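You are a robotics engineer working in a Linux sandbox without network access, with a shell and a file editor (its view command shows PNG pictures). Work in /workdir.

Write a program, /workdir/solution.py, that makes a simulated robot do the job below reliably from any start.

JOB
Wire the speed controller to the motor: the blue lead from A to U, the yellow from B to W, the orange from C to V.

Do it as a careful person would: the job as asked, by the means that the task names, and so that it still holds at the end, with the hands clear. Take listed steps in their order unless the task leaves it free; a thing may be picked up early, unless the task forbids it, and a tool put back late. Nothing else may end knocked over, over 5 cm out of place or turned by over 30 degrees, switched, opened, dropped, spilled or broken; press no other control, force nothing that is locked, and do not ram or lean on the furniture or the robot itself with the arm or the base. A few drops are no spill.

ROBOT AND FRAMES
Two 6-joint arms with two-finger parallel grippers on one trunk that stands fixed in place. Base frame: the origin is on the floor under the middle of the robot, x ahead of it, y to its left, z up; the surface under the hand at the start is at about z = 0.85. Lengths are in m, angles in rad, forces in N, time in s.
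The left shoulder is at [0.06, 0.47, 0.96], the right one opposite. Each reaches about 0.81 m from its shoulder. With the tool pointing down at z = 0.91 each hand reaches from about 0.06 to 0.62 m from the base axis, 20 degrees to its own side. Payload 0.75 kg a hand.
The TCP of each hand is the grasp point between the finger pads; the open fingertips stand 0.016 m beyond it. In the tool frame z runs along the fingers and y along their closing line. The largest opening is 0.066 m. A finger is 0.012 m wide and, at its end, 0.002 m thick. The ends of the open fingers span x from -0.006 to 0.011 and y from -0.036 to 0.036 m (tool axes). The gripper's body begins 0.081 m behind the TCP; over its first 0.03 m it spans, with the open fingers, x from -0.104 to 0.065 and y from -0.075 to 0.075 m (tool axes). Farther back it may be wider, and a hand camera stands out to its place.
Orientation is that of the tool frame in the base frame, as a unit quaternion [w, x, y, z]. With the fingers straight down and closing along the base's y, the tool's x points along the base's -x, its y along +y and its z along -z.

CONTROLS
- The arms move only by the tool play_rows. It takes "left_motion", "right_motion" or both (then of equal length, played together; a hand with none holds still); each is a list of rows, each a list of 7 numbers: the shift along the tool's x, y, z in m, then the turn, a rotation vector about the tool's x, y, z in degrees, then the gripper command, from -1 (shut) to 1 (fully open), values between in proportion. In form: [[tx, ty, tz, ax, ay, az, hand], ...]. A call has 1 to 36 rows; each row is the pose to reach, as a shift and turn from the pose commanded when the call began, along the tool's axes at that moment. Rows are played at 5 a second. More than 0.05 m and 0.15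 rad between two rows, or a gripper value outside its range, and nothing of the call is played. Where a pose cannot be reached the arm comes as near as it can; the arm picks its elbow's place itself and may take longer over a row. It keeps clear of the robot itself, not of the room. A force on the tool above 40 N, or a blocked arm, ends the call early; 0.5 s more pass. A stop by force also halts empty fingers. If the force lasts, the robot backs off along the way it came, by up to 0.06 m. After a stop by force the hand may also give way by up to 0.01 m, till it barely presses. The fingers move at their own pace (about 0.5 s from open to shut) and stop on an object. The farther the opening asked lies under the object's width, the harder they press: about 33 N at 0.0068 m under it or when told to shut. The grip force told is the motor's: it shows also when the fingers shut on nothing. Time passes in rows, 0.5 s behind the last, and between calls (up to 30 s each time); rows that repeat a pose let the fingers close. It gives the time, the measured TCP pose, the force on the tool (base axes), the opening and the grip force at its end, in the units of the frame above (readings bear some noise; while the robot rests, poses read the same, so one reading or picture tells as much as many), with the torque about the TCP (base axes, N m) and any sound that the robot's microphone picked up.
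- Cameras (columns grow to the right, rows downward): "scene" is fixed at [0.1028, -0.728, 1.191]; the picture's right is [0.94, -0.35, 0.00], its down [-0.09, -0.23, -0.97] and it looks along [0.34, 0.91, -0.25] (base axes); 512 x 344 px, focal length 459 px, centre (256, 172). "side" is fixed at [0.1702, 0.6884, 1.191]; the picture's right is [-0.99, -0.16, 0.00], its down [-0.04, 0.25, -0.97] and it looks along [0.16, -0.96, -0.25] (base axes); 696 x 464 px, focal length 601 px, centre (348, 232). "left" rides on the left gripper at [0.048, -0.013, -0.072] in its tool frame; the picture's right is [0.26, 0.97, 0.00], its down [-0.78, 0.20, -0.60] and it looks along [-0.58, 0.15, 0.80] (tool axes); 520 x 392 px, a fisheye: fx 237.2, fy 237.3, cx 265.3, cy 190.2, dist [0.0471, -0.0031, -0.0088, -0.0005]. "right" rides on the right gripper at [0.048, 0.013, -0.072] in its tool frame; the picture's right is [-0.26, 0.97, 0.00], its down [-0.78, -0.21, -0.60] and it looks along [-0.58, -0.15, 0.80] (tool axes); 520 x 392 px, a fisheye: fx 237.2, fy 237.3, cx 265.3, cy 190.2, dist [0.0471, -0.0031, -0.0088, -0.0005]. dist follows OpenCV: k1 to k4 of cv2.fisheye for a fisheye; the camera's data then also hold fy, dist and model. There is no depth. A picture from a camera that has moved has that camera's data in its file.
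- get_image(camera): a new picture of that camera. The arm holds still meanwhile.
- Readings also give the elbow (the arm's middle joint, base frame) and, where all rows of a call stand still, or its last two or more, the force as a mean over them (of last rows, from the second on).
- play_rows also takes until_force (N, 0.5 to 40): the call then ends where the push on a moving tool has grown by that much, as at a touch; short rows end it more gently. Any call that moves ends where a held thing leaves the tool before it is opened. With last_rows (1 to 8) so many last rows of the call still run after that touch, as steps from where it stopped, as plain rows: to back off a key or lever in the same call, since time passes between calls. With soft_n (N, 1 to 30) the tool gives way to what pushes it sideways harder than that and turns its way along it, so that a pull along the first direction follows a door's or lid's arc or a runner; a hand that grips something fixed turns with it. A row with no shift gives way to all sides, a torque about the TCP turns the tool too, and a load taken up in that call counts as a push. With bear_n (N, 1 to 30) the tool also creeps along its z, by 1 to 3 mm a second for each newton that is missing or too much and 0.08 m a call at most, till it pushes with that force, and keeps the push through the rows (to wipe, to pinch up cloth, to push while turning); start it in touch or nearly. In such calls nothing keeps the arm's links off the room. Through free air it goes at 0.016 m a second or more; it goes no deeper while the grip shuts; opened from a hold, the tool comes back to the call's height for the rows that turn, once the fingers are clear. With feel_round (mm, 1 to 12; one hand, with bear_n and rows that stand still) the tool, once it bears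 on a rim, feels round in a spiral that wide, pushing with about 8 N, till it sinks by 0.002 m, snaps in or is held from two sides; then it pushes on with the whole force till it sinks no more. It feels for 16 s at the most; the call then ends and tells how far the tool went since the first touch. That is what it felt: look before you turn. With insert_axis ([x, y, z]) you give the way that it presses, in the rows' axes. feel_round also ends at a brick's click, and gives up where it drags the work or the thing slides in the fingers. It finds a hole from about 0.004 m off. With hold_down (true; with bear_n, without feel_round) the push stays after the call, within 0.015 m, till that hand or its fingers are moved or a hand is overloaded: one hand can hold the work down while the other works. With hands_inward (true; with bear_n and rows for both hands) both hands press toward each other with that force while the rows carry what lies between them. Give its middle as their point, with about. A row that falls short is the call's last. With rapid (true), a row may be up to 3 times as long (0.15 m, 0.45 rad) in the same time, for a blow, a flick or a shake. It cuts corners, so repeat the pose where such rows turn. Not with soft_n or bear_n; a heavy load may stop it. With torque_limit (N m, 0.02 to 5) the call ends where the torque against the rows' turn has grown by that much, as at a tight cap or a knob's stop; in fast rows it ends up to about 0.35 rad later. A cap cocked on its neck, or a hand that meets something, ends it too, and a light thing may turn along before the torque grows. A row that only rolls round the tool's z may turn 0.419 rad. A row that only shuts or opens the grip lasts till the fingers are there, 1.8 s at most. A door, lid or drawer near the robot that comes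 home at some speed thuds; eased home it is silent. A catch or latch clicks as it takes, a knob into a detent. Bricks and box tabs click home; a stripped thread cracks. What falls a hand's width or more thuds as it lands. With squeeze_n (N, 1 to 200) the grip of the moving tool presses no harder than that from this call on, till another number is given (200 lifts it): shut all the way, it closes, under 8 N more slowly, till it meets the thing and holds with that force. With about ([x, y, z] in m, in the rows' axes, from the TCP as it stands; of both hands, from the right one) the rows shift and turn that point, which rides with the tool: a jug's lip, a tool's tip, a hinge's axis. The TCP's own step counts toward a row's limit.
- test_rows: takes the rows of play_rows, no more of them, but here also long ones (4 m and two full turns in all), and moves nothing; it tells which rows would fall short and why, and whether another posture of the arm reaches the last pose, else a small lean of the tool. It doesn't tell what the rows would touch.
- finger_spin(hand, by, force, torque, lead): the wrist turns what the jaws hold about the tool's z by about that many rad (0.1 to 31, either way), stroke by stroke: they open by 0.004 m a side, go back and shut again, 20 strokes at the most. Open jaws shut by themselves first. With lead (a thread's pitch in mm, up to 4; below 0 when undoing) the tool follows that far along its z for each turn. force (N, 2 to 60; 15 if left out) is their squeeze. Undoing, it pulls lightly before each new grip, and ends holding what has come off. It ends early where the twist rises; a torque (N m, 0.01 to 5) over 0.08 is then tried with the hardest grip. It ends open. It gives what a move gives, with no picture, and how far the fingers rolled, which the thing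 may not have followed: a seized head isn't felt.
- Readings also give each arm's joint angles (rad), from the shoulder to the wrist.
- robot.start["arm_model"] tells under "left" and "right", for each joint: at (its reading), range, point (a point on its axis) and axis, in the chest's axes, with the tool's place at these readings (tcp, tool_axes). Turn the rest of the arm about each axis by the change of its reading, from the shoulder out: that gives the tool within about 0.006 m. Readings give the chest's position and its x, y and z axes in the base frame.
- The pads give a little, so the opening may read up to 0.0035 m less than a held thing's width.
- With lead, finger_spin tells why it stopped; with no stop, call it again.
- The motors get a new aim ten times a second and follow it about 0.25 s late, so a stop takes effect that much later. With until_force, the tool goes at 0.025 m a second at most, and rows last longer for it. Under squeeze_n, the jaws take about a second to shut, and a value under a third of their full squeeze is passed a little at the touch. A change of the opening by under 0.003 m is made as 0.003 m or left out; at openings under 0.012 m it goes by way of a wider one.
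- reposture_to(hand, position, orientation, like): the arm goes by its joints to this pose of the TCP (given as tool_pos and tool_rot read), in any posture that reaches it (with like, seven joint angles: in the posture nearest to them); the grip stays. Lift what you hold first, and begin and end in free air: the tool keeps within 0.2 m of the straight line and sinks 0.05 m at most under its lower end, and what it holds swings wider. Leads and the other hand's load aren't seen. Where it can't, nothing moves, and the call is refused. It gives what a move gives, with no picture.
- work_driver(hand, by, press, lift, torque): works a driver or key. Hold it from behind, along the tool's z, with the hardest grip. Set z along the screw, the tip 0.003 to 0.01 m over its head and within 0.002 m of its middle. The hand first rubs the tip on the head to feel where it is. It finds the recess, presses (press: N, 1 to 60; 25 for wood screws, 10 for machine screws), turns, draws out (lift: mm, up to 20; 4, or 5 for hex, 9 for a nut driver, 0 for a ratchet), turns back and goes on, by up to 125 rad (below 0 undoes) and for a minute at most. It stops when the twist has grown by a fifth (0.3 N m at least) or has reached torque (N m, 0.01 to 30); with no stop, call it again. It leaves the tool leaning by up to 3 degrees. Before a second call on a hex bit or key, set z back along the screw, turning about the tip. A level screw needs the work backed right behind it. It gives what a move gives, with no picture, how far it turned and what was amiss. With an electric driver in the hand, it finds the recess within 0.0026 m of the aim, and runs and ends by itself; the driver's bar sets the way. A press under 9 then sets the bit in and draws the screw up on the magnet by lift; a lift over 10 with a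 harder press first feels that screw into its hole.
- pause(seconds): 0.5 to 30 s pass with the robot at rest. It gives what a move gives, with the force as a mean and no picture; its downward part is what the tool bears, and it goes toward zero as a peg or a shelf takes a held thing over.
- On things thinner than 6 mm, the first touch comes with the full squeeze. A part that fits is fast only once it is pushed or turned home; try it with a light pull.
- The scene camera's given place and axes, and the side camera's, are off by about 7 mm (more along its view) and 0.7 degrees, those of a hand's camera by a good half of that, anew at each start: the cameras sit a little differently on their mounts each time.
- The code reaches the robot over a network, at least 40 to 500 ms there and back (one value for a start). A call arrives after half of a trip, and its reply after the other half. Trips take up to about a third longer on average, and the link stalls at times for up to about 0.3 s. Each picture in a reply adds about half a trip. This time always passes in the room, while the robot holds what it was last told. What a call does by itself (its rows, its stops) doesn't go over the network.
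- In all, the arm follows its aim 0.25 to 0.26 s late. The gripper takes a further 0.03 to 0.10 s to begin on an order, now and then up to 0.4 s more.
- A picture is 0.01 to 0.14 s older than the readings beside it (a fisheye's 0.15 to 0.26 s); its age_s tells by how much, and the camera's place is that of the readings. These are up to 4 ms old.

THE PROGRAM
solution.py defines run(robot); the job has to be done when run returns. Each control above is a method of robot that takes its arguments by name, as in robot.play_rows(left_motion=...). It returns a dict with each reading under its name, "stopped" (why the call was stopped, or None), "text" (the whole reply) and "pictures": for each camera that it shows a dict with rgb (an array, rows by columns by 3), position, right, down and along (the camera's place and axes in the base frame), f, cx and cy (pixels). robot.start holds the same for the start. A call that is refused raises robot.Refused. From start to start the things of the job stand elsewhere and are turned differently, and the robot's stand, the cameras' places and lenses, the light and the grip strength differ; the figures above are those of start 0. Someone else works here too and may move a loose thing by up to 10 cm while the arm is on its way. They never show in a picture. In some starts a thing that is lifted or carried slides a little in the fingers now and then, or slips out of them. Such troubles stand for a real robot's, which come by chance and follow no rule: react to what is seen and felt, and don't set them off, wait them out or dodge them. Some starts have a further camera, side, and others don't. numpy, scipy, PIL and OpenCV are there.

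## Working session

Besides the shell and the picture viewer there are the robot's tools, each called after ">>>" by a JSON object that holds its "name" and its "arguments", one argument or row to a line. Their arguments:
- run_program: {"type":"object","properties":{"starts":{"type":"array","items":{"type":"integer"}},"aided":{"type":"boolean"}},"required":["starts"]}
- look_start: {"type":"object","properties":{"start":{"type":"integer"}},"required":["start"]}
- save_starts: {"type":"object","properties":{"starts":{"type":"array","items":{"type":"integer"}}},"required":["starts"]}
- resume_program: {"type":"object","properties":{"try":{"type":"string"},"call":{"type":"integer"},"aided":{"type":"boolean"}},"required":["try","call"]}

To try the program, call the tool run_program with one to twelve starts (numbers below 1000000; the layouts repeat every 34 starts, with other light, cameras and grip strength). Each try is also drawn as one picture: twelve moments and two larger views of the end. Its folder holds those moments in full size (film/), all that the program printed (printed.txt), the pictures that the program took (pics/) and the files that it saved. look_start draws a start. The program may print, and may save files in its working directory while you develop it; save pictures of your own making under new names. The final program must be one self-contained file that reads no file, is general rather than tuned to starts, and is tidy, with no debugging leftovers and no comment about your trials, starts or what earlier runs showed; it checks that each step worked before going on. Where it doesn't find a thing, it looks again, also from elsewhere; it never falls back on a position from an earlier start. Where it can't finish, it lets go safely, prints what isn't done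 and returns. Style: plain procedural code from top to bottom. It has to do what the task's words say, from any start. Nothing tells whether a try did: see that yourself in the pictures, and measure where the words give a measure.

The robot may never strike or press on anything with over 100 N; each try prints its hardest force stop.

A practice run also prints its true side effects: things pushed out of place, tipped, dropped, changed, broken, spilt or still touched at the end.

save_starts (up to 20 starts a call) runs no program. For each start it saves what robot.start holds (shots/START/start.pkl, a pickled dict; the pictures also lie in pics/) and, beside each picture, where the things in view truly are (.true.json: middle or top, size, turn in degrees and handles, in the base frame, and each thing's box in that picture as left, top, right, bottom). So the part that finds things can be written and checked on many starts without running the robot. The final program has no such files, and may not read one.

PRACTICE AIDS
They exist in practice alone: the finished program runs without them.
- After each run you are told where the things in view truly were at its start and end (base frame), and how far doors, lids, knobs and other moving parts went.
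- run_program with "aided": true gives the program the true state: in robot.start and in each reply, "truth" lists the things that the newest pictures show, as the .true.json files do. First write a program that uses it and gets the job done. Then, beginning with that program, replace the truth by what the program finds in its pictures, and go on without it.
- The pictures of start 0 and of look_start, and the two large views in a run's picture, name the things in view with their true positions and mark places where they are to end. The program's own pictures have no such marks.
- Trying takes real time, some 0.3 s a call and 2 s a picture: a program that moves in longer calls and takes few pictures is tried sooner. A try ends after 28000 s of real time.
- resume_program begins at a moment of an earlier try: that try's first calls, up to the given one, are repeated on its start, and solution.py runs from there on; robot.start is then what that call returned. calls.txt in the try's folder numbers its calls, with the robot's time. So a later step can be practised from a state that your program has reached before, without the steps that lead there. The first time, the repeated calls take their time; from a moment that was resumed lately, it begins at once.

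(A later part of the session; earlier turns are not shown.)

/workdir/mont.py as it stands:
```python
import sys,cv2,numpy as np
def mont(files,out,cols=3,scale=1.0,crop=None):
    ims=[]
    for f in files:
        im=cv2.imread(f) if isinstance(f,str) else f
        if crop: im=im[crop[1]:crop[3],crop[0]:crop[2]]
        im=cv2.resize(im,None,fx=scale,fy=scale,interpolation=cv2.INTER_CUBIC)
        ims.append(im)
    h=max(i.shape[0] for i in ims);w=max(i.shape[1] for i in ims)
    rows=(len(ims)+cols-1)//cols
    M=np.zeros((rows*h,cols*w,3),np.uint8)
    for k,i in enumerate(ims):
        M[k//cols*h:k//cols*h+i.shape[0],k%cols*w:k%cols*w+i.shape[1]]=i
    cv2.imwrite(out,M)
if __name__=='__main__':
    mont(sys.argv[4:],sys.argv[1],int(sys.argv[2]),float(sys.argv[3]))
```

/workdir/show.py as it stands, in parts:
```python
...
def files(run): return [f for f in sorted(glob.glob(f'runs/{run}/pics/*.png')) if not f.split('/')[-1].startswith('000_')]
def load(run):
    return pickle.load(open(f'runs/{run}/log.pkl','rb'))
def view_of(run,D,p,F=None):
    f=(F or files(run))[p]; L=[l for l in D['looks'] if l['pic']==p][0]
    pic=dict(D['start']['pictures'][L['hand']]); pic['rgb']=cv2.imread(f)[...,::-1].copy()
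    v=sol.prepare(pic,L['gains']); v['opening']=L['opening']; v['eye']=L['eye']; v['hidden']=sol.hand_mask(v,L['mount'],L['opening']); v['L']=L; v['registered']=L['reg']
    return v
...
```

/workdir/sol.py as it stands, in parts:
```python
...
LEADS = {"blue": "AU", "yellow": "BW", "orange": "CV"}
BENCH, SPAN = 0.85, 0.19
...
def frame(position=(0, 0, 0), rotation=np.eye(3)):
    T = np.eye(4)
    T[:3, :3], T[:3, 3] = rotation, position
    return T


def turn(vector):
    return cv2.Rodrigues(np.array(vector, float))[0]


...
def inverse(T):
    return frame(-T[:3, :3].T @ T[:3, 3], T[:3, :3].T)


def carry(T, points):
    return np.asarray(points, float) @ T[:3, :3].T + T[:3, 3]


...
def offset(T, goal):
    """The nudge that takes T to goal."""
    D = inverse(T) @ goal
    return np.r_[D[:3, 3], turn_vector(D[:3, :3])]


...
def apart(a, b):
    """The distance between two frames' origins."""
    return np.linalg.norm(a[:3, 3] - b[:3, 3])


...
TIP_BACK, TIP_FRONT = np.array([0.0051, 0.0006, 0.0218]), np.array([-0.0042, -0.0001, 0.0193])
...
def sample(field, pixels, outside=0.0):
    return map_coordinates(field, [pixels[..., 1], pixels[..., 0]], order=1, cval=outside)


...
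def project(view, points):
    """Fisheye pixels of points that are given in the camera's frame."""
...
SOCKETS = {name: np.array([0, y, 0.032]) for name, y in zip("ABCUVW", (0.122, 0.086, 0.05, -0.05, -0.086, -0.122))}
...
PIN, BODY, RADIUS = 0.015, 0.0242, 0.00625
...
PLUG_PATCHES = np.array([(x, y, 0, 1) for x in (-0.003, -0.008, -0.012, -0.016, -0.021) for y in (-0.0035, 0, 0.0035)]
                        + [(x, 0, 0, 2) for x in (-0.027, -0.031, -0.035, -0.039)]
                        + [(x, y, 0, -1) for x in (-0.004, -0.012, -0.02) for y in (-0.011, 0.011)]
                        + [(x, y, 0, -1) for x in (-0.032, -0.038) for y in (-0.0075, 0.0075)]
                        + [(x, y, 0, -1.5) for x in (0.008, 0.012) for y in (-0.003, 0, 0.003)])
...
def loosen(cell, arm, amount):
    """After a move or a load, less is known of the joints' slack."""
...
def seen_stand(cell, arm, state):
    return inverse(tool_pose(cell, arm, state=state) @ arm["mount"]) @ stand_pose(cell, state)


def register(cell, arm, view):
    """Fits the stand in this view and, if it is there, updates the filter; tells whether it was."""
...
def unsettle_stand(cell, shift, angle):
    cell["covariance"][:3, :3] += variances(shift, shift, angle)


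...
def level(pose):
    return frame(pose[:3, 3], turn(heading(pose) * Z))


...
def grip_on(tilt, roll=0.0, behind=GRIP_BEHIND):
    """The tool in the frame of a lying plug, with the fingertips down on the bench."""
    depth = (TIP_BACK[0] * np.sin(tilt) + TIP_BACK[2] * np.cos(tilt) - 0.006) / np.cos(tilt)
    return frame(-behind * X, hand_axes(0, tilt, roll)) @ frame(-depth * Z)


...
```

```bash
cd /workdir && cat > t26.py <<'E'
import sys,copy,numpy as np,sol,show,collections,pickle
from sol import *
np.set_printoptions(precision=2,suppress=True,linewidth=200)
R=[]
for run in sys.argv[1:]:
    run=run.split('/')[-1]; D=show.load(run); F=show.files(run); cell0=D['cells'][0][3]
    for L in D['looks'][::3]:
        if L['possible']>40 and L['reg']:
            v=show.view_of(run,D,L['pic'],F)
            for d in (0,0.012,-0.025,0.036,-0.06,0.09):
                cell=copy.deepcopy(cell0); arm=cell['arms'][L['hand']=='right']; arm['q']=L['q']; arm['mount']=L['mount']
                cell['state']=L['state'].copy(); cell['covariance']=L['cov'].copy(); cell['plugged']=L['plugged']; loosen(cell,arm,0.5); cell['state']=L['state'].copy()
                cell['state'][1]+=d
                for wide in (0,1):
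                    c=copy.deepcopy(cell); a=c['arms'][L['hand']=='right']
                    if wide: unsettle_stand(c,0.008,0.04)
                    ok=register(c,a,v); err=np.linalg.norm(offset(inverse(L['eye'])@L['stand'],seen_stand(c,a,c['state']))[:3])
                    R.append((L['by'],d,wide,ok,err,v['share'],v['possible'],v['slid'],v['surprise']))
pickle.dump(R,open('t26.pkl','wb'))
for by in sorted({r[0] for r in R}):
    for d in (0,0.012,-0.025,0.036,-0.06,0.09):
        out=[]
        for wide in (0,1):
            A=np.array([r[3:] for r in R if r[:3]==(by,d,wide)],float); bad=(A[:,0]>0)&(A[:,1]>0.005)
            out.append(f"ok {int(((A[:,0]>0)&~bad).sum())} wrong {bad.sum()} /{len(A)} share {np.percentile(A[:,2],[0,50,100])} slid {np.percentile(A[:,4],[0,50,100])}")
        print(by[:6],d,*out,sep=' | ')
E
python3 t26.py runs/018_start{0,3,7}; python3 - <<'E'
import show,numpy as np
np.set_printoptions(precision=2,suppress=True)
L=[l for r in ('018_start0','018_start3','018_start7') for l in show.load(r)['looks']]
for by in {l['by'] for l in L}:
    A=np.array([(l['share'],l['possible'],l['surprise'],l['slid']) for l in L if l['by']==by and l['possible']>20]); print(by,len(A),*np.percentile(A,[0,5,50,100],axis=0).T)
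E
```

```text
enter | 0 | ok 12 wrong 0 /12 share [0.76 0.82 0.94] slid [0.   0.   0.03] | ok 12 wrong 0 /12 share [0.77 0.83 0.94] slid [0.   0.   0.03]
enter | 0.012 | ok 0 wrong 9 /12 share [0.52 0.69 0.79] slid [0.   0.04 0.15] | ok 10 wrong 2 /12 share [0.6  0.81 0.94] slid [0.   0.   0.04]
enter | -0.025 | ok 0 wrong 7 /12 share [0.41 0.62 0.76] slid [0.02 0.1  0.24] | ok 7 wrong 5 /12 share [0.64 0.79 0.94] slid [0.   0.   0.08]
enter | 0.036 | ok 0 wrong 9 /12 share [0.58 0.7  0.81] slid [0.   0.11 0.21] | ok 5 wrong 7 /12 share [0.59 0.78 0.88] slid [0.   0.01 0.12]
enter | -0.06 | ok 0 wrong 4 /12 share [0.29 0.42 0.6 ] slid [0.08 0.25 0.34] | ok 2 wrong 5 /12 share [0.26 0.62 0.94] slid [0.   0.1  0.28]
enter | 0.09 | ok 0 wrong 0 /12 share [0.49 0.67 0.93] slid [0.11 0.28 0.4 ] | ok 0 wrong 5 /12 share [0.22 0.68 0.78] slid [0.03 0.1  0.33]
insert | 0 | ok 5 wrong 0 /5 share [0.64 0.74 0.91] slid [0. 0. 0.] | ok 5 wrong 0 /5 share [0.65 0.73 0.9 ] slid [0. 0. 0.]
insert | 0.012 | ok 0 wrong 3 /5 share [0.56 0.61 0.72] slid [0.   0.04 0.14] | ok 5 wrong 0 /5 share [0.65 0.72 0.9 ] slid [0. 0. 0.]
insert | -0.025 | ok 0 wrong 1 /5 share [0.45 0.52 0.7 ] slid [0.08 0.11 0.13] | ok 5 wrong 0 /5 share [0.65 0.73 0.89] slid [0. 0. 0.]
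insert | 0.036 | ok 0 wrong 1 /5 share [0.43 0.58 0.86] slid [0.07 0.16 0.31] | ok 4 wrong 1 /5 share [0.58 0.71 0.9 ] slid [0.   0.   0.04]
insert | -0.06 | ok 0 wrong 0 /5 share [0.26 0.38 0.51] slid [0.27 0.34 0.44] | ok 0 wrong 1 /5 share [0.36 0.55 0.69] slid [0.1  0.12 0.34]
insert | 0.09 | ok 0 wrong 0 /5 share [0.45 0.64 0.67] slid [0.34 0.48 0.56] | ok 0 wrong 1 /5 share [0.12 0.67 0.85] slid [0.02 0.16 0.42]
look_f | 0 | ok 24 wrong 0 /24 share [0.81 0.95 1.1 ] slid [0. 0. 0.] | ok 24 wrong 0 /24 share [0.81 0.95 1.08] slid [0. 0. 0.]
look_f | 0.012 | ok 22 wrong 1 /24 share [0.72 0.93 1.1 ] slid [0.   0.   0.04] | ok 24 wrong 0 /24 share [0.81 0.96 1.1 ] slid [0. 0. 0.]
look_f | -0.025 | ok 7 wrong 8 /24 share [0.59 0.68 1.05] slid [0.   0.05 0.27] | ok 23 wrong 1 /24 share [0.71 0.95 1.08] slid [0. 0. 0.]
look_f | 0.036 | ok 0 wrong 4 /24 share [0.44 0.57 0.77] slid [0.06 0.12 0.44] | ok 17 wrong 5 /24 share [0.56 0.91 1.06] slid [0.   0.   0.11]
look_f | -0.06 | ok 0 wrong 2 /24 share [0.15 0.44 0.72] slid [0.06 0.16 0.63] | ok 8 wrong 3 /24 share [0.27 0.69 1.06] slid [0.   0.07 0.19]
look_f | 0.09 | ok 0 wrong 0 /24 share [0.23 0.38 0.55] slid [0.11 0.24 0.9 ] | ok 0 wrong 0 /24 share [0.22 0.43 0.77] slid [0.06 0.23 0.69]
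pick | 0 | ok 3 wrong 0 /3 share [0.83 0.88 1.  ] slid [0. 0. 0.] | ok 3 wrong 0 /3 share [0.85 0.9  1.  ] slid [0. 0. 0.]
pick | 0.012 | ok 0 wrong 3 /3 share [0.59 0.7  0.77] slid [0.04 0.04 0.05] | ok 3 wrong 0 /3 share [0.85 0.88 1.  ] slid [0. 0. 0.]
pick | -0.025 | ok 0 wrong 0 /3 share [0.51 0.64 0.89] slid [0.14 0.18 0.19] | ok 3 wrong 0 /3 share [0.85 0.88 1.  ] slid [0. 0. 0.]
pick | 0.036 | ok 0 wrong 3 /3 share [0.6  0.65 1.  ] slid [0.03 0.06 0.06] | ok 1 wrong 2 /3 share [0.67 0.88 1.  ] slid [0.   0.02 0.05]
pick | -0.06 | ok 0 wrong 0 /3 share [0.32 0.49 0.59] slid [0.3  0.34 0.35] | ok 0 wrong 0 /3 share [0.49 0.59 0.84] slid [0.13 0.18 0.19]
pick | 0.09 | ok 0 wrong 0 /3 share [0.28 0.29 0.83] slid [0.28 0.37 0.38] | ok 0 wrong 0 /3 share [0.5  0.5  0.92] slid [0.09 0.26 0.3 ]
press_ | 0 | ok 5 wrong 0 /5 share [0.77 0.95 1.  ] slid [0. 0. 0.] | ok 4 wrong 0 /5 share [0.41 0.95 1.  ] slid [0.   0.   0.01]
press_ | 0.012 | ok 5 wrong 0 /5 share [0.8  0.91 0.94] slid [0. 0. 0.] | ok 4 wrong 1 /5 share [0.56 0.96 1.  ] slid [0.   0.   0.01]
press_ | -0.025 | ok 0 wrong 3 /5 share [0.63 0.72 0.8 ] slid [0.01 0.09 0.16] | ok 5 wrong 0 /5 share [0.83 0.98 1.  ] slid [0.   0.   0.01]
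press_ | 0.036 | ok 0 wrong 5 /5 share [0.61 0.86 0.9 ] slid [0.04 0.06 0.12] | ok 1 wrong 3 /5 share [0.43 0.89 0.98] slid [0.   0.04 0.07]
press_ | -0.06 | ok 0 wrong 0 /5 share [0.37 0.51 0.53] slid [0.07 0.28 0.33] | ok 0 wrong 2 /5 share [0.26 0.63 0.84] slid [0.   0.11 0.3 ]
press_ | 0.09 | ok 0 wrong 0 /5 share [0.28 0.5  0.68] slid [0.09 0.25 0.31] | ok 0 wrong 1 /5 share [0.43 0.5  0.8 ] slid [0.   0.01 0.1 ]
stradd | 0 | ok 5 wrong 0 /5 share [0.95 1.02 1.04] slid [0.  0.  0.1] | ok 5 wrong 0 /5 share [0.97 1.02 1.04] slid [0.  0.  0.1]
stradd | 0.012 | ok 0 wrong 4 /5 share [0.78 0.97 1.  ] slid [0.02 0.03 0.18] | ok 5 wrong 0 /5 share [0.95 1.02 1.04] slid [0.  0.  0.1]
stradd | -0.025 | ok 0 wrong 4 /5 share [0.64 0.94 0.97] slid [0.   0.06 0.14] | ok 3 wrong 2 /5 share [0.58 0.97 1.04] slid [0. 0. 0.]
stradd | 0.036 | ok 0 wrong 2 /5 share [0.72 0.92 1.05] slid [0.1  0.13 0.22] | ok 2 wrong 2 /5 share [0.89 0.95 1.05] slid [0.04 0.1  0.13]
stradd | -0.06 | ok 0 wrong 0 /5 share [0.52 0.85 1.  ] slid [0.17 0.28 0.3 ] | ok 0 wrong 4 /5 share [0.58 0.95 0.97] slid [0.   0.08 0.17]
stradd | 0.09 | ok 0 wrong 0 /5 share [0.35 0.75 1.  ] slid [0.23 0.41 0.43] | ok 0 wrong 0 /5 share [0.62 0.82 1.  ] slid [0.23 0.41 0.42]
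press_stand 18 [0.   0.63 0.93 1.  ] [32.  37.1 73.5 88. ] [0.   0.3  3.41 9.16] [0.   0.   0.   0.07]
enter 52 [0.53 0.6  0.81 0.95] [28.  30.  45.5 80. ] [0.09 0.11 0.59 5.07] [0.   0.   0.   0.04]
insert 18 [0.55 0.63 0.83 0.99] [ 56.    56.85  93.5  123.  ] [ 0.31  0.75  2.16 18.15] [0. 0. 0. 0.]
seat 4 [0.8  0.81 0.85 0.88] [48.   48.15 49.5  51.  ] [0.3  0.33 0.67 1.03] [0.   0.   0.02 0.05]
straddle 42 [0.74 0.78 0.98 1.14] [21.   24.05 45.   74.  ] [0.04 0.13 0.95 6.67] [0.   0.   0.02 0.12]
pick 15 [0.73 0.78 0.93 1.  ] [21.  21.7 34.  70. ] [0.03 0.16 0.54 3.45] [0.   0.   0.   0.05]
look_from 71 [0.76 0.81 0.97 1.1 ] [ 60.  60. 101. 144.] [0.09 0.19 0.79 6.67] [0. 0. 0. 0.]
```

```bash
cd /workdir && cat > t27.py <<'E'
"""true vs estimated pin tip at the looks of enter / insert"""
import sys,numpy as np,sol,show
from sol import *
np.set_printoptions(precision=1,suppress=True,linewidth=200)
R=[]
for run in sys.argv[1:]:
    run=run.split('/')[-1]; D=show.load(run); k=0
    for L in D['looks']:
        if L['by']=='insert': k=0
        if L['by']!='enter' or not L['truth']: continue
        k+=1
        if k!=1: continue
        col,pose,share=L['fits'][-1]; st=[t for t in L['truth'] if t['name']=='motor test stand']; T=[t for t in L['truth'] if t['name']==col+' plug']
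        if not st or not T: continue
        st=st[0]; t=min(T,key=lambda t:np.linalg.norm(t['centre']-pose[:3,3]))
        S=frame(np.array(st['centre'])*[1,1,0]+[0,0,0.85],turn(np.radians(st['yaw']+90)*Z))@frame(-0.032*X)
        ax=turn(np.radians(t['yaw']+90)*Z)@turn(-np.radians(t['tilt']-90)*Y)@X
        true=carry(inverse(S),np.array(t['centre'])+0.0243*ax); E=inverse(L['stand'])@pose; est=carry(E,PIN*X)
        n=min(SOCKETS,key=lambda n:np.linalg.norm(SOCKETS[n]-est)); s=np.array([1,1 if L['hand']=='left' else -1,1])*1000
        R.append((run[4:],n,*((est-SOCKETS[n])*s),*((true-SOCKETS[n])*s),np.degrees(np.arcsin(E[2,0])),np.degrees(np.arcsin(ax[2])),share))
if len(R)<25:
    for r in R: print(*r[:2],np.array(r[2:5]),np.array(r[5:8]),np.array(r[8:]))
A=np.array([r[2:] for r in R]); print(len(A),'est',A[:,:3].mean(0),A[:,:3].std(0),'true',A[:,3:6].mean(0),A[:,3:6].std(0),'true-est',(A[:,3:6]-A[:,:3]).mean(0),(A[:,3:6]-A[:,:3]).std(0),'pitch',A[:,6:8].mean(0),(A[:,7]-A[:,6]).std())
E
python3 t27.py runs/018_*; python3 t27.py runs/015_* | tail -1
```

```text
start0 U [-7.2  4.4 -0.8] [-6.7  4.   1.3] [-1.1  3.   0.7]
start0 A [-4.2  4.7  4.8] [-4.7  4.   5.8] [0.7 2.  0.9]
start0 B [-3.3  3.9  2.8] [-3.7  4.   3.4] [0.6 1.  1. ]
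start0 W [-4.4  4.4  1.3] [-6.7  6.   4.3] [-0.8  3.   0.7]
start0 C [-7.7  4.9  0.5] [-9.7  4.4  1.4] [0.8 1.  0.9]
start0 V [-5.2  5.  -2.3] [-6.7  5.   0.3] [-0.3  3.   0.6]
start3 U [-6.2  4.9 -2.2] [-5.7  4.9 -0.2] [-0.8  2.   0.8]
start3 A [-4.1  4.8  0.8] [-5.5  4.1  2.8] [0.2 2.  0.7]
start3 B [-3.3  4.3  0.5] [-4.2  3.1  2.7] [0.4 4.  0.7]
start3 W [-3.8  4.8  5.3] [-3.   5.6  6.3] [0.5 3.  0.7]
start3 V [-5.3  4.7 -0.1] [-5.3  5.5  1.8] [0.  2.  0.8]
start3 C [-5.2  4.2  2.1] [-4.8  4.1  3.3] [0.3 3.  0.6]
start7 U [-5.2  6.2 -0.6] [-5.8  6.   2.7] [-0.4  4.   0.6]
start7 A [-4.1  3.7  4.6] [-4.7  3.   5.3] [0.7 3.  0.8]
start7 B [-5.3  2.9  1.1] [-6.7  3.   1.8] [0.6 2.  0.9]
start7 W [-5.2  3.5  3.1] [-8.7  3.   7.3] [-0.1  3.   0.5]
start7 C [2.5 3.4 1.2] [-1.7  1.7  4. ] [0.3 0.  0.9]
start7 V [-4.9  2.   1.5] [-4.8  3.   3.7] [-0.4  4.   0.5]
18 est [-4.6  4.3  1.3] [2.1 0.9 2.1] true [-5.5  4.1  3.2] [1.9 1.2 2. ] true-est [-1.  -0.1  1.9] [1.4 0.8 1. ] pitch [0.1 2.5] 1.3763440445034278Traceback (most recent call last):
  File "/workdir/t27.py", line 23, in <module>
    A=np.array([r[2:] for r in R]); print(len(A),'est',A[:,:3].mean(0),A[:,:3].std(0),'true',A[:,3:6].mean(0),A[:,3:6].std(0),'true-est',(A[:,3:6]-A[:,:3]).mean(0),(A[:,3:6]-A[:,:3]).std(0),'pitch',A[:,6:8].mean(0),(A[:,7]-A[:,6]).std())
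                                                       ~^^^^^^
IndexError: too many indices for array: array is 1-dimensional, but 2 were indexed
```

```bash
cd /workdir && cat > t28.py <<'E'
"""misses in straddle"""
import sys,numpy as np,sol,show
from sol import *
np.set_printoptions(precision=1,suppress=True,linewidth=200)
for run in sys.argv[1:]:
    run=run.split('/')[-1]; D=show.load(run); out=''
    for L in D['looks']:
        if L['by']=='straddle' and L['fits']:
            tool=L['eye']@inverse(L['mount']); h=(carry(tool,TIP_BACK)[2]-BENCH)*1000
            if h>45: out+='\n p%d %s'%(L['pic'],L['hand'][0])
            elif h<8:
                m=offset(level(L['fits'][-1][1]),tool@inverse(grip_on(0.26))); out+=' | %.1f %.1f h%.1f %.0fd'%(m[0]*1000,m[1]*1000,h,np.degrees(m[5]))
    print(run,out)
E
python3 t28.py runs/018_start{0,3,7}; python3 show.py 018_start7 70 71 72 73 74 75 76 77 78 -c 3 -s 1 -f
```

```text
018_start0 
 p10 r | -1.2 -0.2 h-0.7 1d | 2.4 -1.4 h-0.6 -0d
 p17 r | 0.1 1.4 h-2.2 0d | 3.1 -0.1 h-2.4 0d
 p28 l | -1.5 -0.8 h-0.0 -0d | 3.9 2.8 h-0.2 -0d
 p43 l | -0.1 0.3 h-0.0 -0d
 p49 l | 7.5 -1.2 h0.8 1d | -0.4 -1.1 h1.3 -0d
 p60 r | 1.0 0.3 h-0.1 1d | 6.1 1.7 h-0.0 0d
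 p77 l | -1.1 -1.3 h0.8 -1d
 p87 r | 0.3 1.4 h-0.6 0d | 5.4 0.9 h-0.7 0d
018_start3 
 p10 r | -0.7 0.3 h-1.0 -0d | 3.8 0.8 h-1.4 -0d
 p17 r | -1.6 0.2 h-1.9 0d | 0.6 -0.4 h-2.1 0d
 p28 l | -1.2 -0.9 h0.6 -0d | 2.2 1.1 h0.2 -1d
 p39 l | -24.5 2.9 h0.8 -1d
 p44 l | -2.8 -1.5 h1.6 -1d | 2.4 0.7 h1.4 0d
 p51 l | 6.0 -1.6 h0.9 0d | -4.5 -0.5 h1.1 -1d | 7.0 -0.1 h1.1 1d | -4.0 -1.0 h1.2 -1d
 p59 l | -0.1 -0.7 h1.3 -0d
 p69 r | -0.5 0.3 h0.7 0d
 p79 r | -2.0 0.4 h-2.1 1d | 1.7 1.1 h-2.0 0d
 p90 l | 0.2 -0.5 h2.4 -0d
018_start7 
 p10 r | -0.2 1.2 h-0.8 0d | 5.0 -0.2 h-0.5 0d
 p17 r | -1.5 0.7 h-3.0 0d | 4.2 0.9 h-3.1 1d
 p28 l | -2.2 -0.9 h1.0 -0d | 4.3 1.0 h1.1 -1d
 p39 l | -1.0 -1.2 h3.2 -0d | 4.1 0.3 h3.2 -0d
 p46 l | 4.1 -2.0 h0.8 -2d
 p56 r | -1.3 1.2 h-2.6 0d | -1.2 -2.4 h-2.8 0d | 4.8 -1.2 h-2.7 1d
 p76 l | 2.4 -8.5 h3.6 -6d
 p92 r | -1.1 -0.6 h-2.5 -0d | 2.1 -0.3 h-2.1 0d
```

View /workdir/v/a.png

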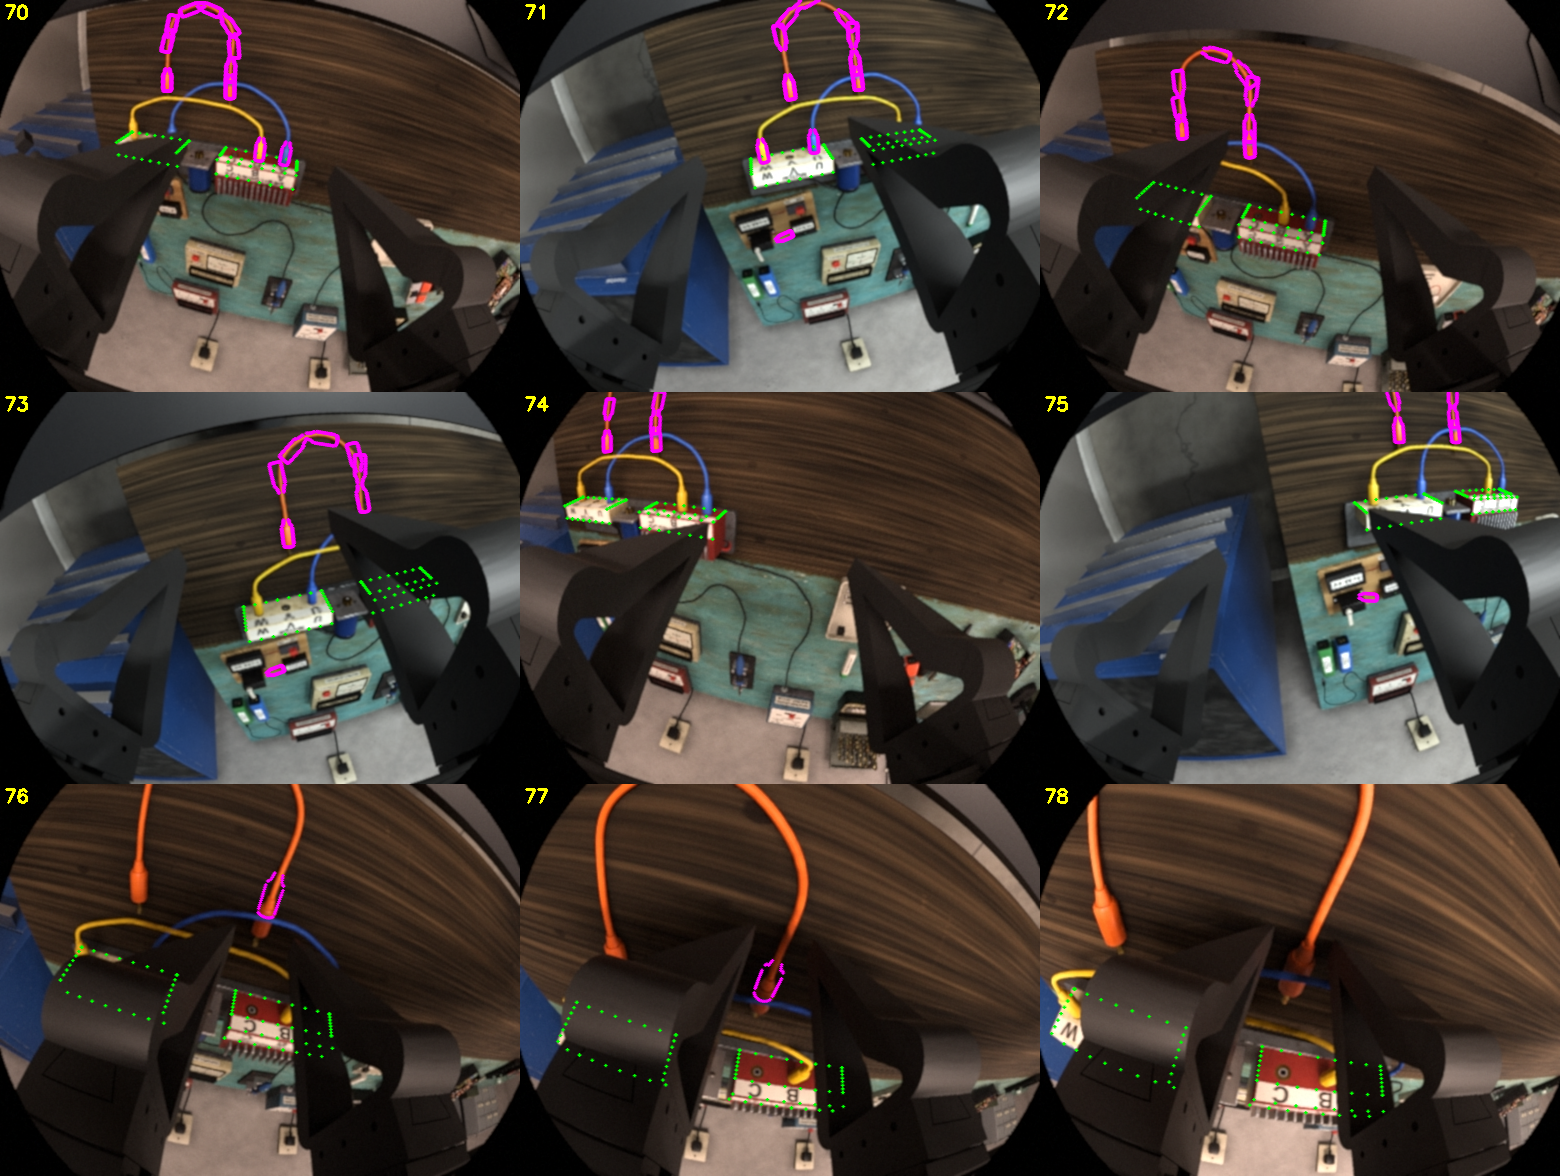

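```bash
cd /workdir && cat > t29.py <<'E'
import sys,numpy as np,sol,show,cv2
from sol import *
np.set_printoptions(precision=2,suppress=True,linewidth=200)
for run in ('018_start7','018_start0','018_start3','016_start20','013_start25'):
    D=show.load(run); F=show.files(run); W=[];P={c:[] for c in LEADS}
    for L in D['looks'][::1]:
        if L['by'] not in('straddle','pick') or not L['fits'] or L['fits'][-1][2]<0.45: continue
        col,pose,_=L['fits'][-1]
        if apart(L['eye'],pose)>0.125: continue
        v=show.view_of(run,D,L['pic'],F); hsv=cv2.cvtColor(v['colour'],cv2.COLOR_RGB2HSV)
        def at(pts):
            px=project(v,carry(inverse(v['eye'])@pose,pts)); ok=sample(v['hidden'],px,1)<0.1; px=px[ok].round().astype(int); return hsv[px[:,1],px[:,0]]
        P[col]+=list(at(PLUG_PATCHES[:15,:3]))
        if pose[2,3]<0.865: W+=list(at(np.array([(x,y,-0.006) for x in np.arange(-0.06,0.02,0.004) for y in (-0.02,-0.012,0.012,0.02)])))
    W=np.array(W); W=W[(W[:,0]>10)&(W[:,0]<66)]; print(run)
    print('  wood sat by value',*[(lo,np.percentile(W[(W[:,2]>lo)&(W[:,2]<lo+0.08),1],[50,90]).round(2).tolist()) for lo in (0.06,0.14,0.22,0.30) if ((W[:,2]>lo)&(W[:,2]<lo+0.08)).sum()>10])
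    for c in ('orange','yellow','blue'):
        A=np.array(P[c])
        if len(A): print('  ',c,'h',np.percentile(A[:,0],[10,50,90]),'s',np.percentile(A[:,1],[10,50]),'v',np.percentile(A[:,2],[10,25,50]))
E
python3 t29.py | cut -c1-170
```

```text
018_start7
  wood sat by value (0.06, [0.44, 0.57]) (0.14, [0.37, 0.43]) (0.22, [0.4, 0.44]) (0.3, [0.42, 0.45])
   orange h [17.94 19.59 20.96] s [0.8  0.84] v [0.51 0.63 0.75]
   yellow h [40.7  44.7  47.07] s [0.8  0.87] v [0.29 0.53 0.66]
   blue h [219.49 221.49 224.88] s [0.62 0.71] v [0.37 0.46 0.62]
018_start0
  wood sat by value (0.06, [0.42, 0.55]) (0.14, [0.38, 0.44]) (0.22, [0.41, 0.44]) (0.3, [0.44, 0.49])
   orange h [17.12 19.71 21.91] s [0.79 0.86] v [0.39 0.56 0.68]
   yellow h [38.8  44.29 47.62] s [0.75 0.87] v [0.19 0.33 0.62]
   blue h [219.74 221.45 223.91] s [0.64 0.73] v [0.32 0.43 0.56]
018_start3
  wood sat by value (0.06, [0.36, 0.47]) (0.14, [0.32, 0.39]) (0.22, [0.37, 0.42]) (0.3, [0.38, 0.43])
   orange h [11.22 16.19 17.84] s [0.7  0.82] v [0.13 0.19 0.34]
   yellow h [39.27 43.93 46.73] s [0.68 0.83] v [0.17 0.29 0.49]
   blue h [219.55 221.78 225.42] s [0.65 0.74] v [0.32 0.46 0.6 ]
016_start20
  wood sat by value (0.06, [0.46, 0.59]) (0.14, [0.4, 0.47]) (0.22, [0.39, 0.45]) (0.3, [0.4, 0.44])
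   orange h [16.23 21.48 23.26] s [0.68 0.84] v [0.36 0.68 0.89]
   yellow h [39.68 45.44 54.35] s [0.65 0.84] v [0.3  0.47 0.69]
   blue h [218.95 221.2  226.02] s [0.52 0.7 ] v [0.32 0.48 0.68]
013_start25
  wood sat by value (0.06, [0.47, 0.58]) (0.14, [0.4, 0.46]) (0.22, [0.4, 0.44]) (0.3, [0.4, 0.43])
   yellow h [36.34 40.12 42.26] s [0.72 0.85] v [0.21 0.25 0.39]
   blue h [220.18 221.88 224.3 ] s [0.53 0.7 ] v [0.25 0.34 0.48]
```

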